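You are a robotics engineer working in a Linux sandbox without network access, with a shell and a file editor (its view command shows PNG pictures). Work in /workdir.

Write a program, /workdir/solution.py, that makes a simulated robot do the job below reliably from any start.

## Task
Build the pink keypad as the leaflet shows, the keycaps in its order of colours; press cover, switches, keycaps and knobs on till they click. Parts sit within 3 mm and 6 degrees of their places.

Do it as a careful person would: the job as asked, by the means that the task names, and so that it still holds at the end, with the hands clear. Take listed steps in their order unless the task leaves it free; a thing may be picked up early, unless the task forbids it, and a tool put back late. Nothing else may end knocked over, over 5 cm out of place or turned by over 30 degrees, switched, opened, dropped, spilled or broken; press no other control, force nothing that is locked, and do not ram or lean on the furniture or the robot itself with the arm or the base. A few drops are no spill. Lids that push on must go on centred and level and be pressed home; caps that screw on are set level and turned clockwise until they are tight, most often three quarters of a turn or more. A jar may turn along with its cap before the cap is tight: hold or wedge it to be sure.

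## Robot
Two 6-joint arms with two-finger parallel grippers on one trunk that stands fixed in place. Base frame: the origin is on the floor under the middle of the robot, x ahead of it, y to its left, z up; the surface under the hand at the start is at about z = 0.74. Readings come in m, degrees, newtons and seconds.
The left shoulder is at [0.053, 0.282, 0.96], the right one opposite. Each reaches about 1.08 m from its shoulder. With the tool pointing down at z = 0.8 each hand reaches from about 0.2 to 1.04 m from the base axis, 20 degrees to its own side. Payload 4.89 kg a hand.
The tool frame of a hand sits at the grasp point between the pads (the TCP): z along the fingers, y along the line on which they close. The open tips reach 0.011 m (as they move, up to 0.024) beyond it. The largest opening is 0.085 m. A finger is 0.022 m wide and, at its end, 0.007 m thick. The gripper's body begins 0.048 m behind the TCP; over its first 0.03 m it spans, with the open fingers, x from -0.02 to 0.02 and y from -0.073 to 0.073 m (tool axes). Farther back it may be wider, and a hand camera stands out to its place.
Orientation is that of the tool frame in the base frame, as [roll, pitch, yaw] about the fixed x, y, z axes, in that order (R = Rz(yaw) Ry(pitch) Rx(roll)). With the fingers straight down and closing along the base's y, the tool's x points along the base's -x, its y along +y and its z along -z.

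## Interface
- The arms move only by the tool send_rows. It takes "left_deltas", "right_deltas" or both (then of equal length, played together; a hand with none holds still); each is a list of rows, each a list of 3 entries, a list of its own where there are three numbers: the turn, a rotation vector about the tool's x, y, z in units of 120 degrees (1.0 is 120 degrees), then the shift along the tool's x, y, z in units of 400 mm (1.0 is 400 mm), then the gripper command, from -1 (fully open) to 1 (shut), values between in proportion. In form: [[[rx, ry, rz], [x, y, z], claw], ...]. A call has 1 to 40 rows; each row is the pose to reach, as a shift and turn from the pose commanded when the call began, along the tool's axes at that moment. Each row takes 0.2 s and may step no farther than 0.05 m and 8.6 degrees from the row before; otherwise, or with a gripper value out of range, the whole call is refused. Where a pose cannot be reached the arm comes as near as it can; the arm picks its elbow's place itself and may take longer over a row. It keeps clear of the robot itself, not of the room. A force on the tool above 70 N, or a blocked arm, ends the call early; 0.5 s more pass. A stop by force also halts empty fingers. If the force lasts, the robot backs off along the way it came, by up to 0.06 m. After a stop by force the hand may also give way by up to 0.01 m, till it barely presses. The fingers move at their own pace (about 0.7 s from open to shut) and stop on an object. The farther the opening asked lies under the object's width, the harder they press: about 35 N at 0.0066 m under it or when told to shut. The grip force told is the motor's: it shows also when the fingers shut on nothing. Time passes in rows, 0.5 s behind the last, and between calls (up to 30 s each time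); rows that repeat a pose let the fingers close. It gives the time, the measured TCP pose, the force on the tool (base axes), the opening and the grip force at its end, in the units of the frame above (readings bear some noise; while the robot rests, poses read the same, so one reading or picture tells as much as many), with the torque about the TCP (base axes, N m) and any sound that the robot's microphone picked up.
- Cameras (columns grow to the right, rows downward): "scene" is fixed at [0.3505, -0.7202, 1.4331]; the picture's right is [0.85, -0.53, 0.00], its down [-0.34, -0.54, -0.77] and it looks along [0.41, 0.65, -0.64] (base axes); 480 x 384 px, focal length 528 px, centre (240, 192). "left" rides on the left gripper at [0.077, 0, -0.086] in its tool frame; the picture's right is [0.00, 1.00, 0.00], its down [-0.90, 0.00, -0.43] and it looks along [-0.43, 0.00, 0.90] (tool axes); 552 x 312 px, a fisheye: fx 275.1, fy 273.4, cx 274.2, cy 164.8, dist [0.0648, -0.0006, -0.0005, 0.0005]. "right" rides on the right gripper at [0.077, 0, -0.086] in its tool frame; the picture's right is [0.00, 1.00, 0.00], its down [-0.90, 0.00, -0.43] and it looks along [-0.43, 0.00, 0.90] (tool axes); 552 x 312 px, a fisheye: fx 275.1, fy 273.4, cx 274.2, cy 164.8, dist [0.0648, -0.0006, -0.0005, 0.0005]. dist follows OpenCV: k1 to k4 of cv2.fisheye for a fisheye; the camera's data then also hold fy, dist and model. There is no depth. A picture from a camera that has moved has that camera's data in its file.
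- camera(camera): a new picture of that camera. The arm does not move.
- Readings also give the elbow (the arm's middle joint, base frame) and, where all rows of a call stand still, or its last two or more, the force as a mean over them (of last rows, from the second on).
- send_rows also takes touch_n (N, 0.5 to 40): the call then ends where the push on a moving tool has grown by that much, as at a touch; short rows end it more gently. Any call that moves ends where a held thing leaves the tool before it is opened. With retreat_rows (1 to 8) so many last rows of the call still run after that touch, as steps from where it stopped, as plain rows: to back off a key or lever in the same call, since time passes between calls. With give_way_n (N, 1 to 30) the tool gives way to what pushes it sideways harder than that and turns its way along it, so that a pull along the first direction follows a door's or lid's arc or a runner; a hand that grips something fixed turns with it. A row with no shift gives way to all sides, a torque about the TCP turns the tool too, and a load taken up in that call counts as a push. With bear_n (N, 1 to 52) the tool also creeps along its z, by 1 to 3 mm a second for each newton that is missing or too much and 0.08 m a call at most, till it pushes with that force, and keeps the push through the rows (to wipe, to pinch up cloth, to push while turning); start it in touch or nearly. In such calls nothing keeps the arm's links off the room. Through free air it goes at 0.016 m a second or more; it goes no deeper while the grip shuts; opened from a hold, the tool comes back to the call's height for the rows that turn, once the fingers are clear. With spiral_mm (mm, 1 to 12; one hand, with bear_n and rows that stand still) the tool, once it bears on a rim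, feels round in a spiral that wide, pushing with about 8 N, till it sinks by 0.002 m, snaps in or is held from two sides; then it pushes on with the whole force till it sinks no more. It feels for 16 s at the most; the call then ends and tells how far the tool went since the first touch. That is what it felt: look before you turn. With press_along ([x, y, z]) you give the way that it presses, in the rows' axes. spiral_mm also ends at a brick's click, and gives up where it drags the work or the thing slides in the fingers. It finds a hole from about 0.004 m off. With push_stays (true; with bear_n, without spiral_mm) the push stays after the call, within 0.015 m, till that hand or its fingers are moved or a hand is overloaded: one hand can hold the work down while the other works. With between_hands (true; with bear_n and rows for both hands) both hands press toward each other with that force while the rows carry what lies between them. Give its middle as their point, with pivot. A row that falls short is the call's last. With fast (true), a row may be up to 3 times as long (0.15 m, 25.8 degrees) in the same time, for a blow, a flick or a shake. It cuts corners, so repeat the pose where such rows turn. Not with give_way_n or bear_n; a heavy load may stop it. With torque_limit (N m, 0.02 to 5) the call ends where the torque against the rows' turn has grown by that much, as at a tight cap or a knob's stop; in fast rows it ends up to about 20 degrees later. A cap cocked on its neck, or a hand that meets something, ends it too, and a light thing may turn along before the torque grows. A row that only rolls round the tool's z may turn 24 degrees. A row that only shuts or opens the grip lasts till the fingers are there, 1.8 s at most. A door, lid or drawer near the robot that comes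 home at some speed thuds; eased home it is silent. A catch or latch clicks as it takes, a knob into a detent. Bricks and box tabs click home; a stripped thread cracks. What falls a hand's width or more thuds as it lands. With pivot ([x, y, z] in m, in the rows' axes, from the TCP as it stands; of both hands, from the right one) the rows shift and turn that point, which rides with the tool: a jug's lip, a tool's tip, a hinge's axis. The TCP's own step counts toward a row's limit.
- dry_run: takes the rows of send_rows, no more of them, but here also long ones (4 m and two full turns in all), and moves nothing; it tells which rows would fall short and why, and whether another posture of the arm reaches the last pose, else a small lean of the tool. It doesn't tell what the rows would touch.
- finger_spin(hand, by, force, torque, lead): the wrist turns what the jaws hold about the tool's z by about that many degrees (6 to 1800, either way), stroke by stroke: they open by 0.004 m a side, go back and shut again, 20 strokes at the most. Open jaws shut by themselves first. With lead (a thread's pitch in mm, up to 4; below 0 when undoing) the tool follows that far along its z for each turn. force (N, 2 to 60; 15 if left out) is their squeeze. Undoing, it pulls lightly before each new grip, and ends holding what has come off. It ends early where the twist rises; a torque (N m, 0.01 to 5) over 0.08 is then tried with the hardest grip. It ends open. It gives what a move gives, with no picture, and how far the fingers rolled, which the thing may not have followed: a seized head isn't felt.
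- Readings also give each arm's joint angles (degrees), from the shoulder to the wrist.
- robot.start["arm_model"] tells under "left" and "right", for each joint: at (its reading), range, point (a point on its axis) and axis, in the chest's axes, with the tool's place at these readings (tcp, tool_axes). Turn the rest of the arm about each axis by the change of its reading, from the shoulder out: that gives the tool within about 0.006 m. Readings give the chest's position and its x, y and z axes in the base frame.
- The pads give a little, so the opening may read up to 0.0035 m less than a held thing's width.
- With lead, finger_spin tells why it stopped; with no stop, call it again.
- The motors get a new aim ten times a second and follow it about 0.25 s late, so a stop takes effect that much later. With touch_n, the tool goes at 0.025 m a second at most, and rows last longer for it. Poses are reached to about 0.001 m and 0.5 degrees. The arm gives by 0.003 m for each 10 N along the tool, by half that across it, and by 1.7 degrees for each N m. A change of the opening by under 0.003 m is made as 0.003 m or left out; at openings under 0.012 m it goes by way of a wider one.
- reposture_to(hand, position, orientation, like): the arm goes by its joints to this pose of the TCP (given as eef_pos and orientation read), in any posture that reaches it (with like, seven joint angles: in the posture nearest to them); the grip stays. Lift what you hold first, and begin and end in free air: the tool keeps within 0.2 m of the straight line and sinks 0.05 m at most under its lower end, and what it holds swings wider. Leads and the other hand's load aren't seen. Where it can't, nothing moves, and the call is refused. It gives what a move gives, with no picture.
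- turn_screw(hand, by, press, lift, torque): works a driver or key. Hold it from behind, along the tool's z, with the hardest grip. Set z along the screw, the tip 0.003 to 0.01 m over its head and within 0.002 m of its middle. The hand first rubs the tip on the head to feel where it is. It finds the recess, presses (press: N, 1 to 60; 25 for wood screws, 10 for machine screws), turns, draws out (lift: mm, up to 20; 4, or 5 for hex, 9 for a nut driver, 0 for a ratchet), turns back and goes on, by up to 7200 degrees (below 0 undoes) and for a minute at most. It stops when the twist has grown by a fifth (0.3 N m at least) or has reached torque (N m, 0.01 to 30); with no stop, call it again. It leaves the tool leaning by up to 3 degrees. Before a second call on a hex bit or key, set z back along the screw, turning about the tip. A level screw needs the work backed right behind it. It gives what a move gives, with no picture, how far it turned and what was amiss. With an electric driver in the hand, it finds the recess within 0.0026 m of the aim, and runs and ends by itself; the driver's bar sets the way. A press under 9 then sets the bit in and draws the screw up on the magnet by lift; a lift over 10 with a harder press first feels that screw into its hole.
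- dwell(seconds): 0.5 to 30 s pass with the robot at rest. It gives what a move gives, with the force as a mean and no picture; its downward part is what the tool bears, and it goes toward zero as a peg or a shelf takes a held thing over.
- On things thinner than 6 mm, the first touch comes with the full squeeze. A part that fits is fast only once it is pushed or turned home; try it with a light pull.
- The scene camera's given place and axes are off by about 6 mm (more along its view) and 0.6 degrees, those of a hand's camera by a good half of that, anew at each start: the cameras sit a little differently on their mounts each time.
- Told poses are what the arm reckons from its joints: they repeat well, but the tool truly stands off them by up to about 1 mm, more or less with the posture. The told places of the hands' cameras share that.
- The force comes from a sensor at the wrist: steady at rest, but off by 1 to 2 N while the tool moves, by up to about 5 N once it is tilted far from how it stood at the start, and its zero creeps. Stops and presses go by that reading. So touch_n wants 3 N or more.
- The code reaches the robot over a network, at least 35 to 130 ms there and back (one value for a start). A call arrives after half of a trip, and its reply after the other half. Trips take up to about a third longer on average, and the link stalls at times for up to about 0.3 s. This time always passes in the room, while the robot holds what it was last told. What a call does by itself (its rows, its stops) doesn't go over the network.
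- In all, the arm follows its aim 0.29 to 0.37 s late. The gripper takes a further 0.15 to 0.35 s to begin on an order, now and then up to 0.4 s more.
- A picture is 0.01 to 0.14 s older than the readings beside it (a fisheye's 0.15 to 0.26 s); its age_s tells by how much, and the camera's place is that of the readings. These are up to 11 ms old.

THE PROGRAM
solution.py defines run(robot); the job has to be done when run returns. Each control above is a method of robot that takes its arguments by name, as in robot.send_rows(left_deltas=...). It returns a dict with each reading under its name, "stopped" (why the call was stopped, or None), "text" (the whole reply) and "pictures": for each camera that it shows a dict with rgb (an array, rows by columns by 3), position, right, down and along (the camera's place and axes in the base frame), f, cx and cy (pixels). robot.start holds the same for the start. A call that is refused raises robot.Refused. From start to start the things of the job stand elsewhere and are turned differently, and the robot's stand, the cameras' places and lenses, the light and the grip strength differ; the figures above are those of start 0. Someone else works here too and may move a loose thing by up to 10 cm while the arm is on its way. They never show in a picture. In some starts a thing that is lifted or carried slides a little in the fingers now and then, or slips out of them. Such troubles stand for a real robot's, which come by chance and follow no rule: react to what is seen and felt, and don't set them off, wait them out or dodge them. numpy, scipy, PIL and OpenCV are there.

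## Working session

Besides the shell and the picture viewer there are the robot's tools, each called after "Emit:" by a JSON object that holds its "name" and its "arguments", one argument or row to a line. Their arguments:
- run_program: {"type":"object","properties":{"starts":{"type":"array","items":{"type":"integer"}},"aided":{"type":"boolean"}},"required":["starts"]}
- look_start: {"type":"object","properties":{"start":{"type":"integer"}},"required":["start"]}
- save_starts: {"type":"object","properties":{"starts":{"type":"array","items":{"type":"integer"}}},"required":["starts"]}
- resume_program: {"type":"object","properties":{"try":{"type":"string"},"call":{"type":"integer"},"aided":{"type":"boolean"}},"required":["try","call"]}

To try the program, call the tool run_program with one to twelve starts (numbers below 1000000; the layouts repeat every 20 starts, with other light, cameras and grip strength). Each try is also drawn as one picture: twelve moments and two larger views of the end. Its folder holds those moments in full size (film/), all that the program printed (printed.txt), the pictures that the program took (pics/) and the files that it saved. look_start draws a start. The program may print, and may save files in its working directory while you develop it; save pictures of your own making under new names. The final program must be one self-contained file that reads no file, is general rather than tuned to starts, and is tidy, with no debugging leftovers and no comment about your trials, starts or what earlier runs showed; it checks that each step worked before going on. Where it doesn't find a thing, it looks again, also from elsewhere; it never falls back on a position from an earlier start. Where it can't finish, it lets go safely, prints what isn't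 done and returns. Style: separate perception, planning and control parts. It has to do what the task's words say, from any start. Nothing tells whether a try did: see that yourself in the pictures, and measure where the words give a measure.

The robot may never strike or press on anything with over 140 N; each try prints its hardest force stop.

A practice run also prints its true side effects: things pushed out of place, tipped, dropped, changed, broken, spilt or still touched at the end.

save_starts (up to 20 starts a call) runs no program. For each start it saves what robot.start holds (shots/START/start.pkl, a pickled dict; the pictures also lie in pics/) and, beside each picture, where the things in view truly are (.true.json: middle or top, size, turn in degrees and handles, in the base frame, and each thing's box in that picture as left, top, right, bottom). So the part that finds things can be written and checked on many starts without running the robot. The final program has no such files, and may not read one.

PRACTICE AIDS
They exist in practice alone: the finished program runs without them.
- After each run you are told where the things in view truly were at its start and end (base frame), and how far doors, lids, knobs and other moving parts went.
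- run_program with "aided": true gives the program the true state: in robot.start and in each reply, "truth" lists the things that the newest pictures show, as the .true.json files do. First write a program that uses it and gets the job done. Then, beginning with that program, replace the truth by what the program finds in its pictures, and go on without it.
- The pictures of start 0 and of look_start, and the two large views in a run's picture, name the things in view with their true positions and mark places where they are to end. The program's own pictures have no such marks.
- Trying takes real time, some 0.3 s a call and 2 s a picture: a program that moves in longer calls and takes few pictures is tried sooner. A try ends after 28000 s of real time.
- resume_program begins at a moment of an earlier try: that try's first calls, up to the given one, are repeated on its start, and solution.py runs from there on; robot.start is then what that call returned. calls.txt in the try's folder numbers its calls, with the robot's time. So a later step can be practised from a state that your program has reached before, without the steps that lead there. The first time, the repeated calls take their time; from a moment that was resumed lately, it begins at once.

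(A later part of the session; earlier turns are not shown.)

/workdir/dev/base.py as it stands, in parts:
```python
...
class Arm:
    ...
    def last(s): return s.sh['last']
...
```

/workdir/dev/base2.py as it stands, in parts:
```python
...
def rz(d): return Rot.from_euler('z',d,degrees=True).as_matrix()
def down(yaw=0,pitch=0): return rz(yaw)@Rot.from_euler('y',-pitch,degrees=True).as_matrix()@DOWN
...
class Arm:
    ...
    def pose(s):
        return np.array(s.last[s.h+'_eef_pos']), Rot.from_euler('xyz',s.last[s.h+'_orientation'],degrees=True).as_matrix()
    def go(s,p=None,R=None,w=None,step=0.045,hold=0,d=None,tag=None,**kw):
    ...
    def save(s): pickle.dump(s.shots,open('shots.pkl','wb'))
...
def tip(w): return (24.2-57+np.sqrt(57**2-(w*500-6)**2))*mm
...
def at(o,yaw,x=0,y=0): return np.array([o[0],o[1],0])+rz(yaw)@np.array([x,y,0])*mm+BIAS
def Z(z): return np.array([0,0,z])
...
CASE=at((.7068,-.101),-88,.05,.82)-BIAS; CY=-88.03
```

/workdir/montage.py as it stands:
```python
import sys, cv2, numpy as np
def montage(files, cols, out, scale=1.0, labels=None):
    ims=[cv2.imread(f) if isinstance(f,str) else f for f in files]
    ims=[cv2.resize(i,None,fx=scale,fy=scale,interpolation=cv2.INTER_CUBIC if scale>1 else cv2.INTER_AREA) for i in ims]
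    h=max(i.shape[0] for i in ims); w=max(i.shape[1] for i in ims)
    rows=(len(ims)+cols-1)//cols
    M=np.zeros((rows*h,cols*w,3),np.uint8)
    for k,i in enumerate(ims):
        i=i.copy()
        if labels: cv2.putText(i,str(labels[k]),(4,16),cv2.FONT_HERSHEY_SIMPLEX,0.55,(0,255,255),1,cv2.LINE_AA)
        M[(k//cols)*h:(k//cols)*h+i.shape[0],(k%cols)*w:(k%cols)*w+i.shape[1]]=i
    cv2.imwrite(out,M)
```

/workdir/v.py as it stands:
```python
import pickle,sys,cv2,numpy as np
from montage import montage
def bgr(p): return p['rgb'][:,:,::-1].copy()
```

Emit:
{"name": "resume_program", "arguments": {
  "try": "008_start0",
  "call": 126,
  "aided": true
}}

```text
start 0: the program ran to its end; ended at 209 s after 43 calls; force stops 0; side effects: none; picture: runs/009_start0/film.png
truly, at the start (base frame, m): keypad case middle [0.704, -0.101, 0.75], turned -88.0 degrees; keypad battery middle [0.728, -0.279, 0.745], turned -3.0 degrees; keypad board middle [0.531, 0.033, 0.75], turned -145.0 degrees; keypad cover middle [0.62, -0.1, 0.746], turned -90.0 degrees; key switch middle [0.655, 0.107, 0.748], turned 141.0 degrees; white keycap middle [0.505, -0.113, 0.745], turned 86.0 degrees; key switch middle [0.706, 0.045, 0.748], turned 89.0 degrees; yellow keycap middle [0.547, -0.111, 0.745], turned 161.0 degrees; key switch middle [0.672, 0.063, 0.748], turned -24.0 degrees; teal keycap middle [0.931, -0.373, 0.745], turned -1.0 degrees; key switch middle [0.829, 0.213, 0.748], turned -95.0 degrees; purple keycap middle [0.682, -0.336, 0.745], turned 155.0 degrees; key switch middle [0.768, -0.027, 0.748], turned -71.0 degrees; red keycap middle [0.555, -0.066, 0.745], turned 157.0 degrees; key switch middle [0.752, 0.071, 0.748], turned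 -104.0 degrees; green keycap middle [0.779, -0.212, 0.745], turned 73.0 degrees
truly, at the end (base frame, m): keypad case middle [0.705, -0.101, 0.75], turned -88.0 degrees; keypad board middle [0.707, -0.101, 0.766], turned -88.0 degrees; keypad cover middle [0.707, -0.101, 0.758], turned -88.0 degrees; key switch middle [0.706, -0.046, 0.766], turned -88.0 degrees; white keycap middle [0.706, -0.046, 0.775], turned 178.0 degrees; key switch middle [0.706, 0.045, 0.748], turned 89.0 degrees; yellow keycap middle [0.547, -0.111, 0.745], turned 161.0 degrees; key switch middle [0.672, 0.063, 0.748], turned -24.0 degrees; teal keycap middle [0.931, -0.373, 0.745], turned -1.0 degrees; purple keycap middle [0.682, -0.336, 0.745], turned 155.0 degrees; key switch middle [0.768, -0.027, 0.748], turned -71.0 degrees; red keycap middle [0.555, -0.066, 0.745], turned 157.0 degrees; key switch middle [0.752, 0.071, 0.748], turned -104.0 degrees; green keycap middle [0.779, -0.212, 0.745], turned 73.0 degrees; silver knob middle [0.705, -0.018, 0.775], turned -34.0 degrees; silver knob middle [0.772, -0.113, 0.748], turned 115.0 degrees
cap 162.9 [705.7 -45.8 797.7] [ 0.  -0.1  0. ] F [-0.7, -0.8, 4.5] T [0.07, -0.01, 0.0] w 0.0181 34.8 | []
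cap 163.8 [705.8 -45.7 797.7] [ 0.  -0.1  0. ] F [-1.5, -1.3, 6.6] T [0.1, 0.03, 0.0] w 0.0181 35.2 | []
cap 164.8 [705.9 -45.5 797.6] [ 0.  -0.1  0. ] F [-1.8, -1.2, 8.7] T [0.06, 0.04, 0.01] w 0.0181 34.8 | []
cap 165.7 [705.5 -45.2 796.7] [ 0.  -0.2  0. ] F [-2.5, 0.4, 10.6] T [0.06, -0.01, 0.01] w 0.0181 34.9 | ['heard: snap']
more 166.6 [705.6 -45.2 796.7] [-0.1 -0.1  0. ] F [-4.0, -2.3, 14.8] T [0.03, 0.03, 0.0] w 0.0181 34.6 | []
open 169.5 [705.6 -45.2 796.8] [-0.1 -0.1  0. ] F [-0.6, -0.3, 0.1] T [0.06, -0.09, 0.0] w 0.0276 0.0 | []
   truth [('key switch', [0.705, -0.046, 0.766], -88.0, 0, [0.758, 0.774]), ('white keycap', [0.705, -0.046, 0.775], 178.0, 0, [0.77, 0.78]), ('key switch', [0.706, 0.045, 0.748], 89.0, 0, [0.74, 0.755]), ('key switch', [0.672, 0.063, 0.748], -24.0, 0, [0.74, 0.755]), ('key switch', [0.768, -0.027, 0.748], -71.0, 0, [0.74, 0.755]), ('key switch', [0.752, 0.071, 0.748], -104.0, 0, [0.74, 0.755])]
   truth [('silver knob', [0.547, -0.226, 0.748], -34.0, 0, [0.74, 0.755])]
   settled 4 [ 0.5  -0.05  0.36]
knob lifted 186.8 [ 546.7 -224.9  808.3] [ 0.  -0.2 -0.1] F [-1.3, -0.2, 0.0] T [0.03, -0.17, 0.0] w 0.0199 35.4 | []
   settled 4 [-0.63  0.48  0.16]
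knob down 198.8 [704.  -17.6 796.2] [ 0.1 -0.2 -0.1] F [-0.5, -0.5, 1.3] T [0.06, -0.07, 0.01] w 0.0199 34.7 | ["stopped in row 9 (right hand): touch's line, as far along as the tool got"]
knob 199.9 [704.1 -17.5 796. ] [ 0.1 -0.2 -0.1] F [-0.7, -0.2, 4.2] T [0.0, -0.01, 0.01] w 0.0199 35.1 | []
knob 200.9 [704.3 -17.4 795.9] [ 0.  -0.2 -0.1] F [-1.2, -0.7, 6.3] T [0.01, 0.0, 0.02] w 0.0199 34.9 | []
knob 201.8 [704.3 -17.5 795.9] [ 0.2 -0.3 -0.1] F [-0.4, 1.1, 8.0] T [0.01, -0.03, 0.01] w 0.0199 34.9 | []
knob 202.8 [704.5 -17.4 796. ] [ 0.  -0.3 -0.1] F [-2.4, -1.3, 11.9] T [0.0, 0.0, 0.01] w 0.0199 35.1 | []
knob 203.7 [704.6 -17.5 795.9] [ 0.2 -0.4 -0.1] F [-2.3, -0.3, 14.3] T [0.05, 0.05, 0.01] w 0.0199 34.6 | []
knob 204.6 [704.6 -17.6 794.8] [ 0.2 -0.3 -0.1] F [-3.0, 0.2, 15.6] T [-0.02, 0.04, 0.01] w 0.0199 34.6 | ['heard: snap']
more 205.5 [704.8 -17.4 793.8] [ 0.2 -0.4 -0.1] F [-3.2, -0.6, 18.1] T [0.03, 0.06, 0.0] w 0.0199 34.8 | []
open 208.4 [704.9 -17.4 793.9] [ 0.2 -0.2 -0.1] F [-0.4, -0.2, -0.4] T [0.02, -0.04, 0.01] w 0.03 0.0 | []
   truth [('silver knob', [0.705, -0.018, 0.775], -34.0, 0, [0.767, 0.782])]
```

```bash
cd /workdir; cat runs/009_start0/calls.txt | tail -46 | tr '\n' ';'; cat > dev/e8.py <<'E'
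def run(robot):
    A=Arm(robot,'right'); A.grip=1; A.R=down(CY+180)
    c=at(CASE,CY,-55)+Z(.7456+.0228+tip(.0156)+.003)
    try:
        for dx,dy,da in [(0,0,0),(.7,0,0),(-.7,0,0),(0,.7,0),(0,-.7,0),(1.3,0,0),(-1.3,0,0),(0,1.3,0),(0,-1.3,0),(2,0,0),(-2,0,0),(0,2,0),(0,-2,0),(0,0,3),(0,0,-3),(0,0,6),(0,0,-6)]:
            p=c+np.array([dx,dy,0])*mm
            A.go(p+Z(.012),down(CY+180+da)); A.go(p); e=(A.pose()[0]-c)/mm
            A.go(d=(0,0,-9),touch_n=4,step=.002); q=A.pose()[0]
            print((dx,dy,da),e[:2],'->',((q-c)/mm)[:2],round(q[2]*1e3,1),A.last['right_ft_force'],'snap' in A.last['text'])
            A.go(d=(0,0,10))
    finally:
        A.save()
E
cat dev/base2.py dev/e8.py > solution.py
```

```text
124 160.2 s send_rows;125 160.3 s camera;126 161.9 s send_rows;127 162.9 s send_rows;128 163.8 s send_rows;129 164.8 s send_rows;130 165.7 s send_rows;131 166.6 s send_rows;132 167.5 s send_rows;133 169.5 s send_rows;134 170.4 s send_rows;135 170.6 s camera;136 173.7 s send_rows;137 173.8 s camera;138 174.8 s send_rows;139 178.1 s send_rows;140 179.2 s send_rows;141 180.1 s send_rows;142 181.0 s send_rows;143 181.9 s send_rows;144 182.9 s send_rows;145 183.8 s send_rows;146 185.9 s send_rows;147 186.8 s send_rows;148 187.0 s camera;149 189.8 s send_rows;150 191.5 s send_rows;151 192.5 s send_rows;152 193.4 s send_rows;153 194.3 s send_rows;154 195.3 s send_rows;155 196.2 s send_rows;156 196.3 s camera;157 198.8 s send_rows;158 199.0 s camera;159 199.9 s send_rows;160 200.9 s send_rows;161 201.8 s send_rows;162 202.8 s send_rows;163 203.7 s send_rows;164 204.6 s send_rows;165 205.5 s send_rows;166 206.4 s send_rows;167 208.4 s send_rows;168 209.3 s send_rows;169 209.4 s camera;
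```

Emit:
{"name": "resume_program", "arguments": {
  "try": "008_start0",
  "call": 93,
  "aided": true
}}

```text
start 0: the program ran to its end; ended at 206 s after 68 calls; force stops 0; side effects: kp cover is still touched; kp switch0 is still touched; picture: runs/010_start0/film.png
truly, at the start (base frame, m): keypad case middle [0.704, -0.101, 0.75], turned -88.0 degrees; keypad battery middle [0.728, -0.279, 0.745], turned -3.0 degrees; keypad board middle [0.531, 0.033, 0.75], turned -145.0 degrees; keypad cover middle [0.62, -0.1, 0.746], turned -90.0 degrees; key switch middle [0.655, 0.107, 0.748], turned 141.0 degrees; white keycap middle [0.505, -0.113, 0.745], turned 86.0 degrees; key switch middle [0.706, 0.045, 0.748], turned 89.0 degrees; yellow keycap middle [0.547, -0.111, 0.745], turned 161.0 degrees; key switch middle [0.672, 0.063, 0.748], turned -24.0 degrees; teal keycap middle [0.931, -0.373, 0.745], turned -1.0 degrees; key switch middle [0.829, 0.213, 0.748], turned -95.0 degrees; purple keycap middle [0.682, -0.336, 0.745], turned 155.0 degrees; key switch middle [0.768, -0.027, 0.748], turned -71.0 degrees; red keycap middle [0.555, -0.066, 0.745], turned 157.0 degrees; key switch middle [0.752, 0.071, 0.748], turned -104.0 degrees; green keycap middle [0.779, -0.212, 0.745], turned 73.0 degrees
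truly, at the end (base frame, m): keypad case middle [0.699, -0.101, 0.758], turned -94.0 degrees; keypad board middle [0.701, -0.101, 0.774], turned -94.0 degrees; keypad cover middle [0.701, -0.101, 0.766], turned -94.0 degrees; key switch middle [0.705, -0.047, 0.776], turned -94.0 degrees; white keycap middle [0.505, -0.113, 0.745], turned 86.0 degrees; key switch middle [0.706, 0.045, 0.748], turned 89.0 degrees; yellow keycap middle [0.547, -0.111, 0.745], turned 161.0 degrees; key switch middle [0.672, 0.063, 0.748], turned -24.0 degrees; teal keycap middle [0.931, -0.373, 0.745], turned -1.0 degrees; purple keycap middle [0.682, -0.336, 0.745], turned 155.0 degrees; key switch middle [0.768, -0.027, 0.748], turned -71.0 degrees; red keycap middle [0.555, -0.066, 0.745], turned 157.0 degrees; key switch middle [0.752, 0.071, 0.748], turned -104.0 degrees; green keycap middle [0.779, -0.212, 0.745], turned 73.0 degrees; silver knob middle [0.547, -0.226, 0.748], turned -34.0 degrees; silver knob middle [0.772, -0.113, 0.748], turned 115.0 degrees
(0, 0, 0) [-0.23  0.1 ] -> [-0.03 -0.2 ] 791.3 [-0.6, -0.2, 0.0] False
(0.7, 0, 0) [-0.03 -0.4 ] -> [-0.33 -0.2 ] 789.3 [-0.2, -0.4, 1.2] False
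(-0.7, 0, 0) [-0.03  0.6 ] -> [ 0.07 -0.1 ] 791.2 [-0.4, -0.4, 0.5] False
(0, 0.7, 0) [-0.13  1.6 ] -> [-0.33  1.4 ] 793.0 [-0.2, -0.1, 0.9] False
(0, -0.7, 0) [ 0.37 -1.3 ] -> [-0.13 -0.6 ] 790.3 [-0.7, -1.1, -2.3] True
(1.3, 0, 0) [ 1.47 -0.3 ] -> [ 1.57 -0.1 ] 788.1 [-0.3, 0.8, 0.2] False
(-1.3, 0, 0) [-1.13 -0.3 ] -> [-1.33  0.4 ] 788.1 [0.0, 0.7, -1.3] False
(0, 1.3, 0) [0.57 0.3 ] -> [0.47 0.7 ] 788.7 [-0.2, -0.3, -0.7] False
(0, -1.3, 0) [ 0.37 -1.4 ] -> [ 0.07 -1.9 ] 788.4 [-0.1, -0.5, -1.0] False
(2, 0, 0) [1.67 0.9 ] -> [1.57 1.  ] 788.7 [-0.4, 0.1, -1.0] False
(-2, 0, 0) [-1.93 -0.6 ] -> [-1.83 -0.7 ] 788.6 [-0.5, -0.7, -0.8] False
(0, 2, 0) [-0.13  1.7 ] -> [-0.43  1.9 ] 788.7 [-0.5, 0.0, -0.6] False
(0, -2, 0) [ 0.77 -2.1 ] -> [ 0.77 -1.6 ] 788.4 [-0.5, 0.1, -1.0] False
(0, 0, 3) [-0.23 -0.5 ] -> [-0.53  0.3 ] 788.6 [-0.5, -0.1, -1.1] False
(0, 0, -3) [ 0.37 -0.2 ] -> [ 0.07 -0.6 ] 788.5 [-0.1, 0.3, -1.1] False
(0, 0, 6) [ 0.67 -0.2 ] -> [0.27 0.6 ] 788.5 [-0.5, 0.3, -1.4] False
(0, 0, -6) [-0.13 -0.4 ] -> [-0.43 -0.7 ] 788.6 [-0.8, 0.2, -0.7] False
```

```bash
cd /workdir; python3 - <<'E'
from v import *
S=pickle.load(open('runs/008_start0/shots.pkl','rb'))+pickle.load(open('runs/009_start0/shots.pkl','rb'))
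print([s[0] for s in S])
I=[1,2,5,6,7,10,11,12,13,14,15,16]
I=[i for i in I if i<len(S)]
montage([bgr(S[i][1]) for i in I],3,'viz/a.png',1,[str(i)+S[i][0] for i in I])
E
```

```text
['', 'sw lifted', 'sw over', 'down', '', 'cap lifted', 'cap over', 'down', 'spiral', '', '', 'knob', 'knob lifted', 'knob over', 'down', '']
```

View /workdir/viz/a.png

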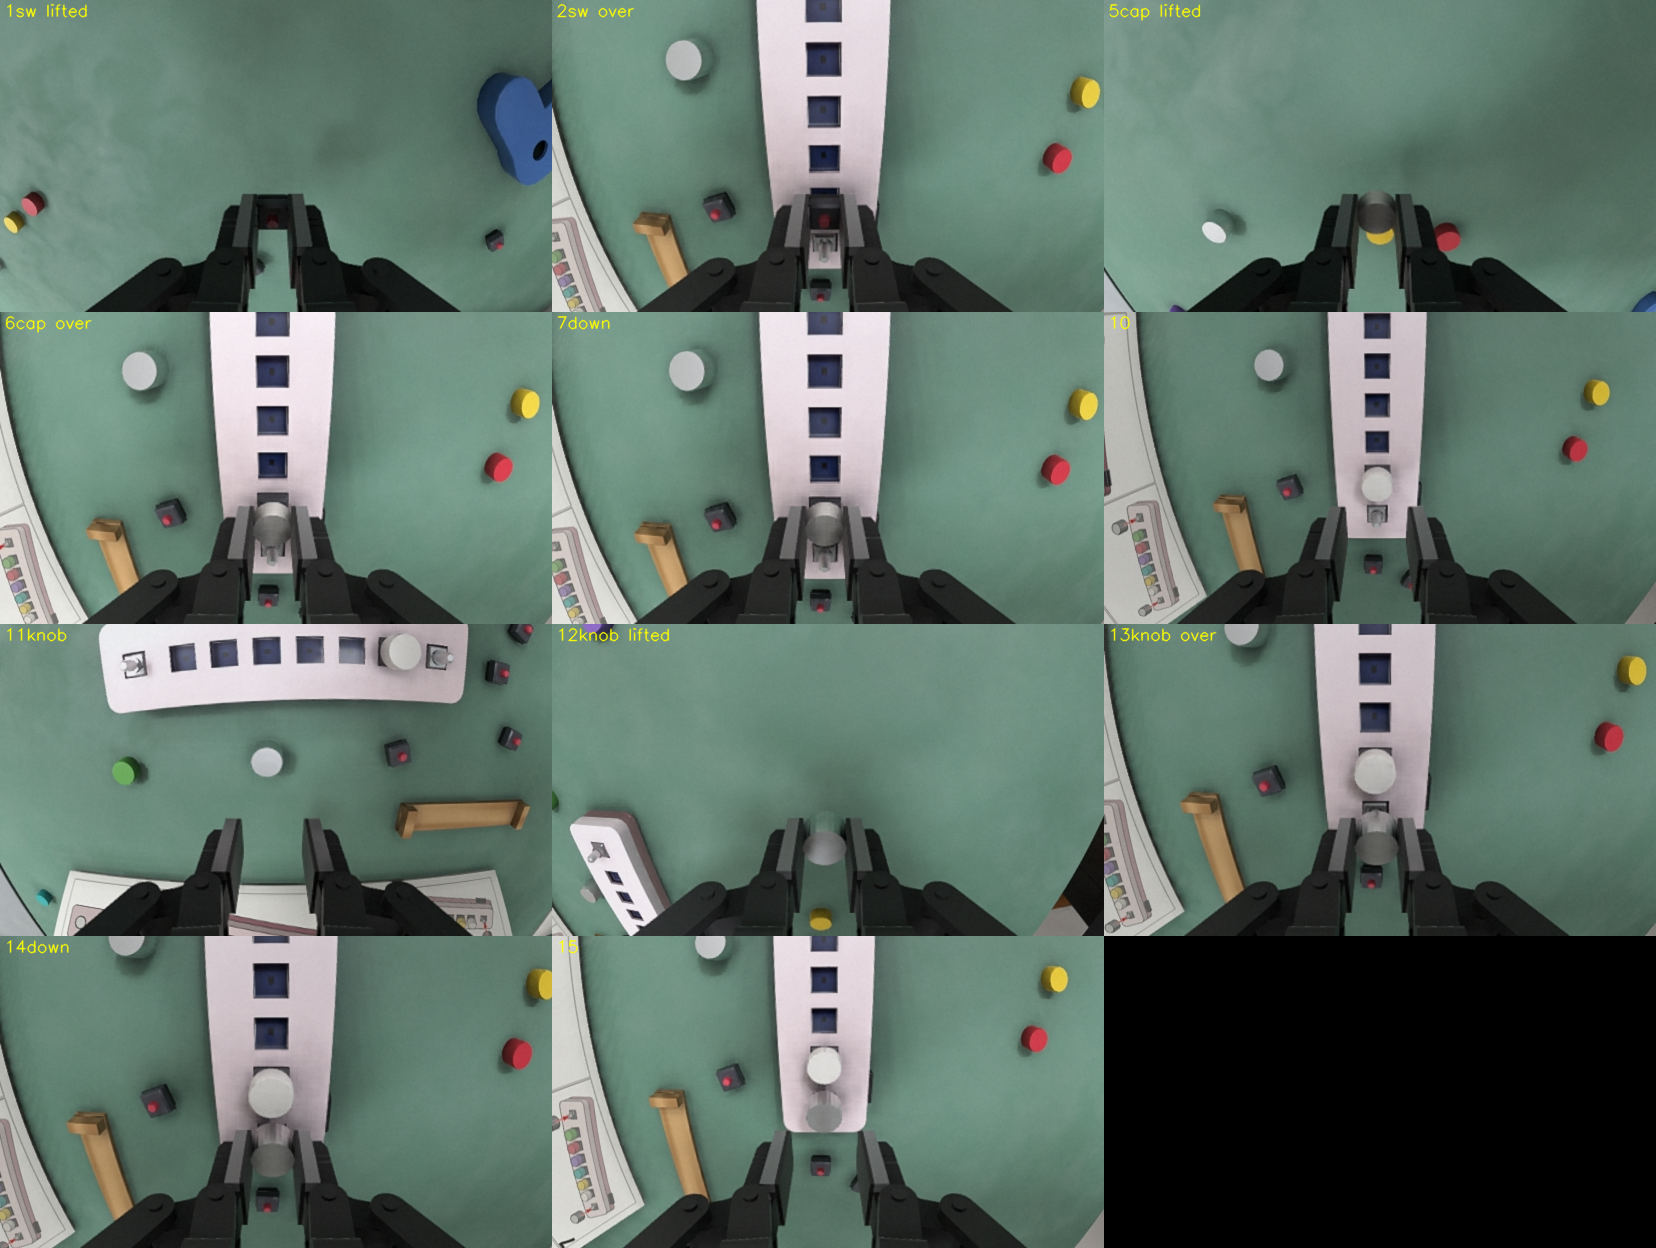

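```bash
cd /workdir; df -h . | tail -1; ls runs/009_start0 runs/009_start0/pics; cat runs/009_start0/pics/*137*.json | head -c 1500; echo; python3 - <<'E'
import pickle,json,glob,numpy as np
for s in range(20):
    st=pickle.load(open(f'shots/{s}/start.pkl','rb'))
    t=json.load(open(glob.glob(f'shots/{s}/pics/*scene*.true.json')[0]))['things']
    c=[x for x in t if 'case' in x['name']][0]
    print(s,st['left_eef_pos'],st['right_eef_pos'],st['right_orientation'],st['chest position'],c['centre'],c['yaw'],c['foot_top_z'])
print(st['arm_model']['right'])
print(st['arm_model']['left'])
E
```

```text
/dev/vda        252G  1.6G   80G   2% /
runs/009_start0:
calls.txt
film
film.png
pics
printed.txt
shots.pkl
solution.py

runs/009_start0/pics:
161_right.json
161_right.png
164_right.json
164_right.png
176_right.json
176_right.png
185_right.json
185_right.png
187_right.json
187_right.png
199_right.json
199_right.png

0 [0.6061, 0.2599, 0.9976] [0.5149, -0.2216, 1.027] [-179.9, 0.1, -180.0] [0.0, -0.0001, 0.96] [0.704, -0.101, 0.75] -88.0 [0.74, 0.76]
1 [0.6528, 0.2416, 0.9779] [0.533, -0.2856, 0.9894] [-180.0, 0.0, -180.0] [0.0001, 0.0001, 0.9599] [0.661, -0.071, 0.75] -91.0 [0.74, 0.76]
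2 [0.6908, 0.3022, 1.0401] [0.7007, -0.2919, 1.0111] [179.9, 0.0, -179.9] [-0.0001, -0.0001, 0.9599] [0.692, -0.067, 0.75] -94.0 [0.74, 0.76]
3 [0.6062, 0.2056, 1.0428] [0.5517, -0.3157, 1.06] [180.0, 0.0, 180.0] [-0.0001, 0.0002, 0.9599] [0.752, -0.121, 0.75] -86.0 [0.74, 0.76]
4 [0.6113, 0.1606, 0.9797] [0.5369, -0.3358, 1.0197] [180.0, 0.1, -180.0] [0.0, -0.0001, 0.96] [0.759, -0.054, 0.75] 89.0 [0.74, 0.76]
5 [0.661, 0.1841, 1.0327] [0.7218, -0.3405, 1.0148] [-180.0, 0.0, 180.0] [0.0002, -0.0001, 0.96] [0.593, -0.134, 0.75] -92.0 [0.74, 0.76]
6 [0.6132, 0.2596, 1.0007] [0.6111, -0.3209, 1.0299] [180.0, 0.0, 180.0] [-0.0001, -0.0, 0.9599] [0.685, -0.091, 0.75] 91.0 [0.74, 0.76]
7 [0.5476, 0.1193, 1.0131] [0.5395, -0.44, 0.9895] [180.0, 0.0, 180.0] [0.0001, -0.0002, 0.9601] [0.609, -0.129, 0.75] -86.0 [0.74, 0.76]
8 [0.6479, 0.3713, 1.0859] [0.6371, -0.2169, 1.0233] [-180.0, 0.0, 180.0] [0.0001, 0.0, 0.9599] [0.647, -0.01, 0.75] 88.0 [0.74, 0.76]
9 [0.6688, 0.238, 1.0242] [0.6072, -0.3312, 1.0565] [-180.0, 0.0, -180.0] [-0.0001, -0.0, 0.96] [0.784, -0.144, 0.75] -88.0 [0.74, 0.76]
10 [0.5099, 0.2335, 1.0562] [0.5852, -0.1633, 1.0014] [-180.0, 0.0, 180.0] [0.0, -0.0, 0.96] [0.661, -0.001, 0.75] -96.0 [0.74, 0.76]
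11 [0.5816, 0.4638, 1.0324] [0.5525, -0.0959, 0.9828] [-180.0, 0.0, 180.0] [-0.0001, -0.0001, 0.9599] [0.601, 0.005, 0.75] -87.0 [0.74, 0.76]
12 [0.5483, 0.1163, 1.0691] [0.5024, -0.3288, 0.9936] [180.0, 0.0, -180.0] [0.0, 0.0, 0.96] [0.716, -0.18, 0.75] -86.0 [0.74, 0.76]
13 [0.5402, 0.1496, 1.0669] [0.6267, -0.3216, 0.9825] [179.9, 0.1, -179.9] [-0.0, 0.0001, 0.96] [0.651, -0.122, 0.75] 90.0 [0.74, 0.76]
14 [0.5406, 0.1484, 1.0501] [0.5545, -0.3722, 0.996] [-180.0, 0.1, -180.0] [0.0, -0.0001, 0.96] [0.597, -0.106, 0.75] -90.0 [0.74, 0.76]
15 [0.521, 0.2059, 1.0773] [0.5665, -0.2812, 1.0271] [-180.0, 0.0, -180.0] [0.0003, -0.0002, 0.9599] [0.673, 0.029, 0.75] -93.0 [0.74, 0.76]
16 [0.6651, 0.278, 1.0137] [0.702, -0.3499, 1.0273] [-179.8, 0.1, -179.9] [-0.0, -0.0001, 0.9598] [0.613, -0.15, 0.75] -90.0 [0.74, 0.76]
17 [0.5309, 0.1801, 1.0784] [0.6396, -0.2295, 1.0421] [-180.0, 0.1, -180.0] [0.0, 0.0002, 0.9601] [0.601, -0.035, 0.75] -94.0 [0.74, 0.76]
18 [0.6772, 0.2866, 0.9938] [0.6094, -0.3179, 0.9781] [-180.0, 0.0, -180.0] [0.0001, 0.0, 0.9601] [0.605, -0.101, 0.75] -92.0 [0.74, 0.76]
19 [0.541, 0.1446, 1.0203] [0.6848, -0.3693, 1.0708] [-179.9, 0.0, -179.9] [0.0001, -0.0, 0.9598] [0.648, -0.05, 0.75] -94.0 [0.74, 0.76]
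{'at': [-7.68, 16.95, 0.0, 80.88, 97.85, 90.12, -7.71], 'range': [[-170.0, 170.0], [-95.0, 112.0], [0.0, 0.0], [2.0, 164.0], [-66.0, 273.0], [-170.0, 170.0], [-175.0, 175.0]], 'point': [[0.06, -0.42, 0.0], [0.0784, -0.2832, 0.0], [0.0784, -0.2832, 0.0], [0.1837, -0.4296, 0.4065], [0.5686, -0.4815, 0.3531], [0.5856, -0.3557, 0.3531], [0.6847, -0.3692, 0.2532]], 'axis': [[0.0, 0.0, 1.0], [0.1336, 0.991, 0.0], [0.0, 0.0, 0.0], [0.1336, 0.991, 0.0], [-0.1336, -0.991, 0.0], [-0.991, 0.1336, -0.0004], [0.0001, -0.0021, -1.0]], 'slides': [False, False, False, False, False, False, False], 'tcp': [0.6847, -0.3695, 0.1111], 'tool_axes': [[-1.0, -0.0005, -0.0001], [-0.0005, 1.0, -0.0021], [0.0001, -0.0021, -1.0]]}
{'at': [15.81, 8.64, 0.0, 98.85, 107.55, 89.97, 15.84], 'range': [[-170.0, 170.0], [-95.0, 112.0], [0.0, 0.0], [2.0, 164.0], [-66.0, 273.0], [-170.0, 170.0], [-175.0, 175.0]], 'point': [[0.06, 0.42, 0.0], [0.0224, 0.2872, 0.0], [0.0224, 0.2872, 0.0], [0.1195, 0.3959, 0.4202], [0.4793, 0.294, 0.3024], [0.4447, 0.1718, 0.3024], [0.541, 0.1445, 0.2025]], 'axis': [[0.0, 0.0, -1.0], [0.2724, 0.9622, 0.0], [0.0, 0.0, 0.0], [0.2724, 0.9622, 0.0], [-0.2724, -0.9622, 0.0], [0.9622, -0.2724, 0.0011], [-0.0009, 0.0008, 1.0]], 'slides': [False, False, False, False, False, False, False], 'tcp': [0.5411, 0.1444, 0.0604], 'tool_axes': [[-1.0, -0.0005, -0.0009], [-0.0005, 1.0, -0.0008], [0.0009, -0.0008, -1.0]]}cat: 'runs/009_start0/pics/*137*.json': No such file or directory
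```

```bash
cd /workdir; cat > dev/c1.py <<'E'
import cv2
def run(robot):
    A=Arm(robot,'right'); L=Arm(robot,'left'); known=[]; data=[]
    rng=np.random.default_rng(int(robot.start['left_eef_pos'][0]*1e4))
    def snap(tag,arm=A):
        r=robot.camera(camera=arm.h); pic=dict(r['pictures'][arm.h]); pic['rgb']=cv2.imencode('.png',pic['rgb'])[1]
        data.append(dict(tag=tag,hand=arm.h,pic=pic,pose=arm.pose(),cmd=(arm.p,arm.R),w=arm.last[arm.h+'_grip_width'],truth=r['truth']))
        for t in r['truth']:
            if not any(k['name']==t['name'] and np.linalg.norm(np.subtract(k['centre'],t['centre']))<.004 for k in known): known.append(t)
    def reach(p): return np.hypot(p[0]-.06,p[1]+.42)<.915
    try:
        L.go((.55,.25,1.0),down(0,-10)); snap('survey',L)
        L.go((.72,.25,1.0),down(0,0)); snap('survey',L)
        L.go((.40,.50,1.05),down(0))
        for x,y,pitch in [(.5,-.36,-10),(.66,-.36,-10),(.78,-.36,0),(.76,-.12,0),(.64,-.12,-10),(.48,-.12,-10),(.48,.12,-10),(.64,.12,-10),(.72,.1,5)]:
            A.go((x,y,.985),down(0,pitch)); snap('survey')
        case=[t for t in known if 'case' in t['name']][0]['centre']
        A.go((case[0]+.0,case[1]-.10,.88),down(0,35)); snap('leaflet')
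        A.go((case[0]+.04,case[1]-.06,.86),down(0,35)); snap('leaflet')
        A.go(A.p+Z(.03),down(0))
        cov=[t for t in known if 'cover' in t['name']][0]['centre']; c=np.array([cov[0],cov[1],.75])
        for yaw,pitch,h in [(0,0,.12),(-80,0,.1),(-80,-25,.12),(0,-25,.1),(80,-25,.12),(80,0,.1),(0,22,.12),(0,0,.07)]:
            R=down(yaw,pitch); d=R@np.array([-.43,0,.903]); cam=c-d*(h+.09); p=cam-R@[.0768,0,-.0858]; p[2]=max(p[2],.82)
            A.go(p,R); snap('calib')
        todo=list(known)
        while todo:
            t=min(todo,key=lambda t:np.linalg.norm(t['centre']-A.p)); todo.remove(t); c=np.array(t['centre'])*[1,1,0]; n=t['name']
            fold=lambda a,m:(a+m/2)%m-m/2
            if 'switch' in n: yaw=fold(t['yaw'],90); w=.028
            elif 'board' in n:
                yaw=fold(t['yaw']+90,180); w=.024
                A.go(c+rz(yaw)@[.03,0,0]+Z(.84),down(yaw),w=.085); snap('look '+n)
                c=min([c+rz(t['yaw'])@[k*.083,0,0] for k in(-1,1)],key=lambda p:np.hypot(p[0]-.06,p[1]+.42))
            elif 'battery' in n: yaw=fold(t['yaw'],180); w=.03
            elif 'cover' in n: yaw=fold(t['yaw'],180); w=.066
            elif 'case' in n: yaw=fold(t['yaw'],180); w=.03
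            else: yaw=rng.uniform(-70,70); w=.03
            p=c+rz(yaw)@[.045,0,0]
            if not reach(p): p=c
            if not reach(p): continue
            A.go(p+Z(.82),down(yaw),w=w); snap('look '+n)
            if 'case' in n or 'board' in n:
                A.go(c+Z(.82)); snap('pre '+n)
                if 'case' in n: A.go(c+Z(.82),down(0)); snap('pre '+n)
            else:
                A.go(c+Z(.82)); A.go(c+Z(.792)); snap('pre '+n); A.go(c+Z(.82))
    finally:
        pickle.dump(dict(known=known,data=data),open('data.pkl','wb'))
        print(len(known),len(data))
E
cat dev/base2.py dev/c1.py > solution.py
```

```text
(no output)
```

Emit:
{"name": "run_program", "arguments": {
  "starts": [20,21],
  "aided": true
}}

```text
start 20: the program ran to its end; ended at 130 s after 134 calls; force stops 0; side effects: none; picture: runs/011_start20/film.png
truly, at the start (base frame, m): keypad case middle [0.704, -0.101, 0.75], turned -88.0 degrees; keypad battery middle [0.728, -0.279, 0.745], turned -3.0 degrees; keypad board middle [0.531, 0.033, 0.75], turned -145.0 degrees; keypad cover middle [0.62, -0.1, 0.746], turned -90.0 degrees; key switch middle [0.655, 0.107, 0.748], turned 141.0 degrees; white keycap middle [0.505, -0.113, 0.745], turned 86.0 degrees; key switch middle [0.706, 0.045, 0.748], turned 89.0 degrees; yellow keycap middle [0.547, -0.111, 0.745], turned 161.0 degrees; key switch middle [0.672, 0.063, 0.748], turned -24.0 degrees; teal keycap middle [0.931, -0.373, 0.745], turned -1.0 degrees; key switch middle [0.829, 0.213, 0.748], turned -95.0 degrees; purple keycap middle [0.682, -0.336, 0.745], turned 155.0 degrees; key switch middle [0.768, -0.027, 0.748], turned -71.0 degrees; red keycap middle [0.555, -0.066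, 0.745], turned 157.0 degrees; key switch middle [0.752, 0.071, 0.748], turned -104.0 degrees; green keycap middle [0.779, -0.212, 0.745], turned 73.0 degrees
truly, at the end (base frame, m): keypad case middle [0.704, -0.101, 0.75], turned -88.0 degrees; keypad battery middle [0.728, -0.279, 0.745], turned -3.0 degrees; keypad board middle [0.531, 0.033, 0.75], turned -145.0 degrees; keypad cover middle [0.62, -0.1, 0.746], turned -90.0 degrees; key switch middle [0.655, 0.107, 0.748], turned 141.0 degrees; white keycap middle [0.505, -0.113, 0.745], turned 86.0 degrees; key switch middle [0.706, 0.045, 0.748], turned 89.0 degrees; yellow keycap middle [0.547, -0.111, 0.745], turned 161.0 degrees; key switch middle [0.672, 0.063, 0.748], turned -24.0 degrees; teal keycap middle [0.931, -0.373, 0.745], turned -1.0 degrees; key switch middle [0.829, 0.213, 0.748], turned -95.0 degrees; purple keycap middle [0.682, -0.336, 0.745], turned 155.0 degrees; key switch middle [0.768, -0.027, 0.748], turned -71.0 degrees; red keycap middle [0.555, -0.066, 0.745], turned 157.0 degrees; key switch middle [0.752, 0.071, 0.748], turned -104.0 degrees; green keycap middle [0.779, -0.212, 0.745], turned 73.0 degrees
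16 53

start 21: the program ran to its end; ended at 137 s after 140 calls; force stops 0; side effects: none; picture: runs/011_start21/film.png
truly, at the start (base frame, m): keypad case middle [0.661, -0.071, 0.75], turned -91.0 degrees; keypad battery middle [0.409, -0.23, 0.745], turned 129.0 degrees; keypad board middle [0.468, -0.046, 0.759], turned -111.0 degrees; keypad cover middle [0.587, -0.079, 0.746], turned -91.0 degrees; key switch middle [0.734, -0.105, 0.748], turned -24.0 degrees; white keycap middle [0.686, -0.296, 0.745], turned 42.0 degrees; key switch middle [0.782, -0.052, 0.748], turned -72.0 degrees; yellow keycap middle [0.798, -0.301, 0.745], turned 5.0 degrees; key switch middle [0.62, 0.21, 0.748], turned -177.0 degrees; teal keycap middle [0.833, -0.346, 0.745], turned 145.0 degrees; key switch middle [0.386, 0.063, 0.748], turned -160.0 degrees; purple keycap middle [0.619, -0.256, 0.745], turned 84.0 degrees; key switch middle [0.717, 0.082, 0.748], turned 43.0 degrees; red keycap middle [0.676, -0.218, 0.745], turned 104.0 degrees; green keycap middle [0.7, -0.369, 0.745], turned 30.0 degrees; silver knob middle [0.743, -0.191, 0.748], turned 45.0 degrees
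truly, at the end (base frame, m): keypad case middle [0.661, -0.071, 0.75], turned -91.0 degrees; keypad battery middle [0.409, -0.23, 0.745], turned 129.0 degrees; keypad board middle [0.468, -0.046, 0.759], turned -111.0 degrees; keypad cover middle [0.587, -0.079, 0.746], turned -91.0 degrees; key switch middle [0.734, -0.105, 0.748], turned -24.0 degrees; white keycap middle [0.686, -0.296, 0.745], turned 42.0 degrees; key switch middle [0.782, -0.052, 0.748], turned -72.0 degrees; yellow keycap middle [0.798, -0.301, 0.745], turned 5.0 degrees; key switch middle [0.62, 0.21, 0.748], turned -177.0 degrees; teal keycap middle [0.833, -0.346, 0.745], turned 145.0 degrees; key switch middle [0.386, 0.063, 0.748], turned -160.0 degrees; purple keycap middle [0.619, -0.256, 0.745], turned 84.0 degrees; key switch middle [0.717, 0.082, 0.748], turned 43.0 degrees; red keycap middle [0.676, -0.218, 0.745], turned 104.0 degrees; green keycap middle [0.7, -0.369, 0.745], turned 30.0 degrees; silver knob middle [0.743, -0.191, 0.748], turned 45.0 degrees
17 55
```

```bash
cd /workdir; cat > dev/data.py <<'E'
import pickle,glob,cv2,numpy as np,sys
sys.path[:0]=['/workdir','/workdir/dev']
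from montage import montage
np.set_printoptions(suppress=True,linewidth=200,precision=2)
def load(s):
    D=pickle.load(open(sorted(glob.glob(f'/workdir/runs/*_start{s}/data.pkl'))[-1],'rb'))
    for d in D['data']: d['pic']['rgb']=cv2.imdecode(d['pic']['rgb'],1)
    return D['known'],D['data']
def bgr(p): return p['rgb'][:,:,::-1].copy()
E
python3 - <<'E'
import sys; sys.path.insert(0,'dev')
from data import *
K,D=load(21)
montage([bgr(d['pic']) for d in D[:15]],3,'viz/a.png',1,[f"{i} {d['tag']}" for i,d in enumerate(D[:15])])
E
```

```text
(no output)
```

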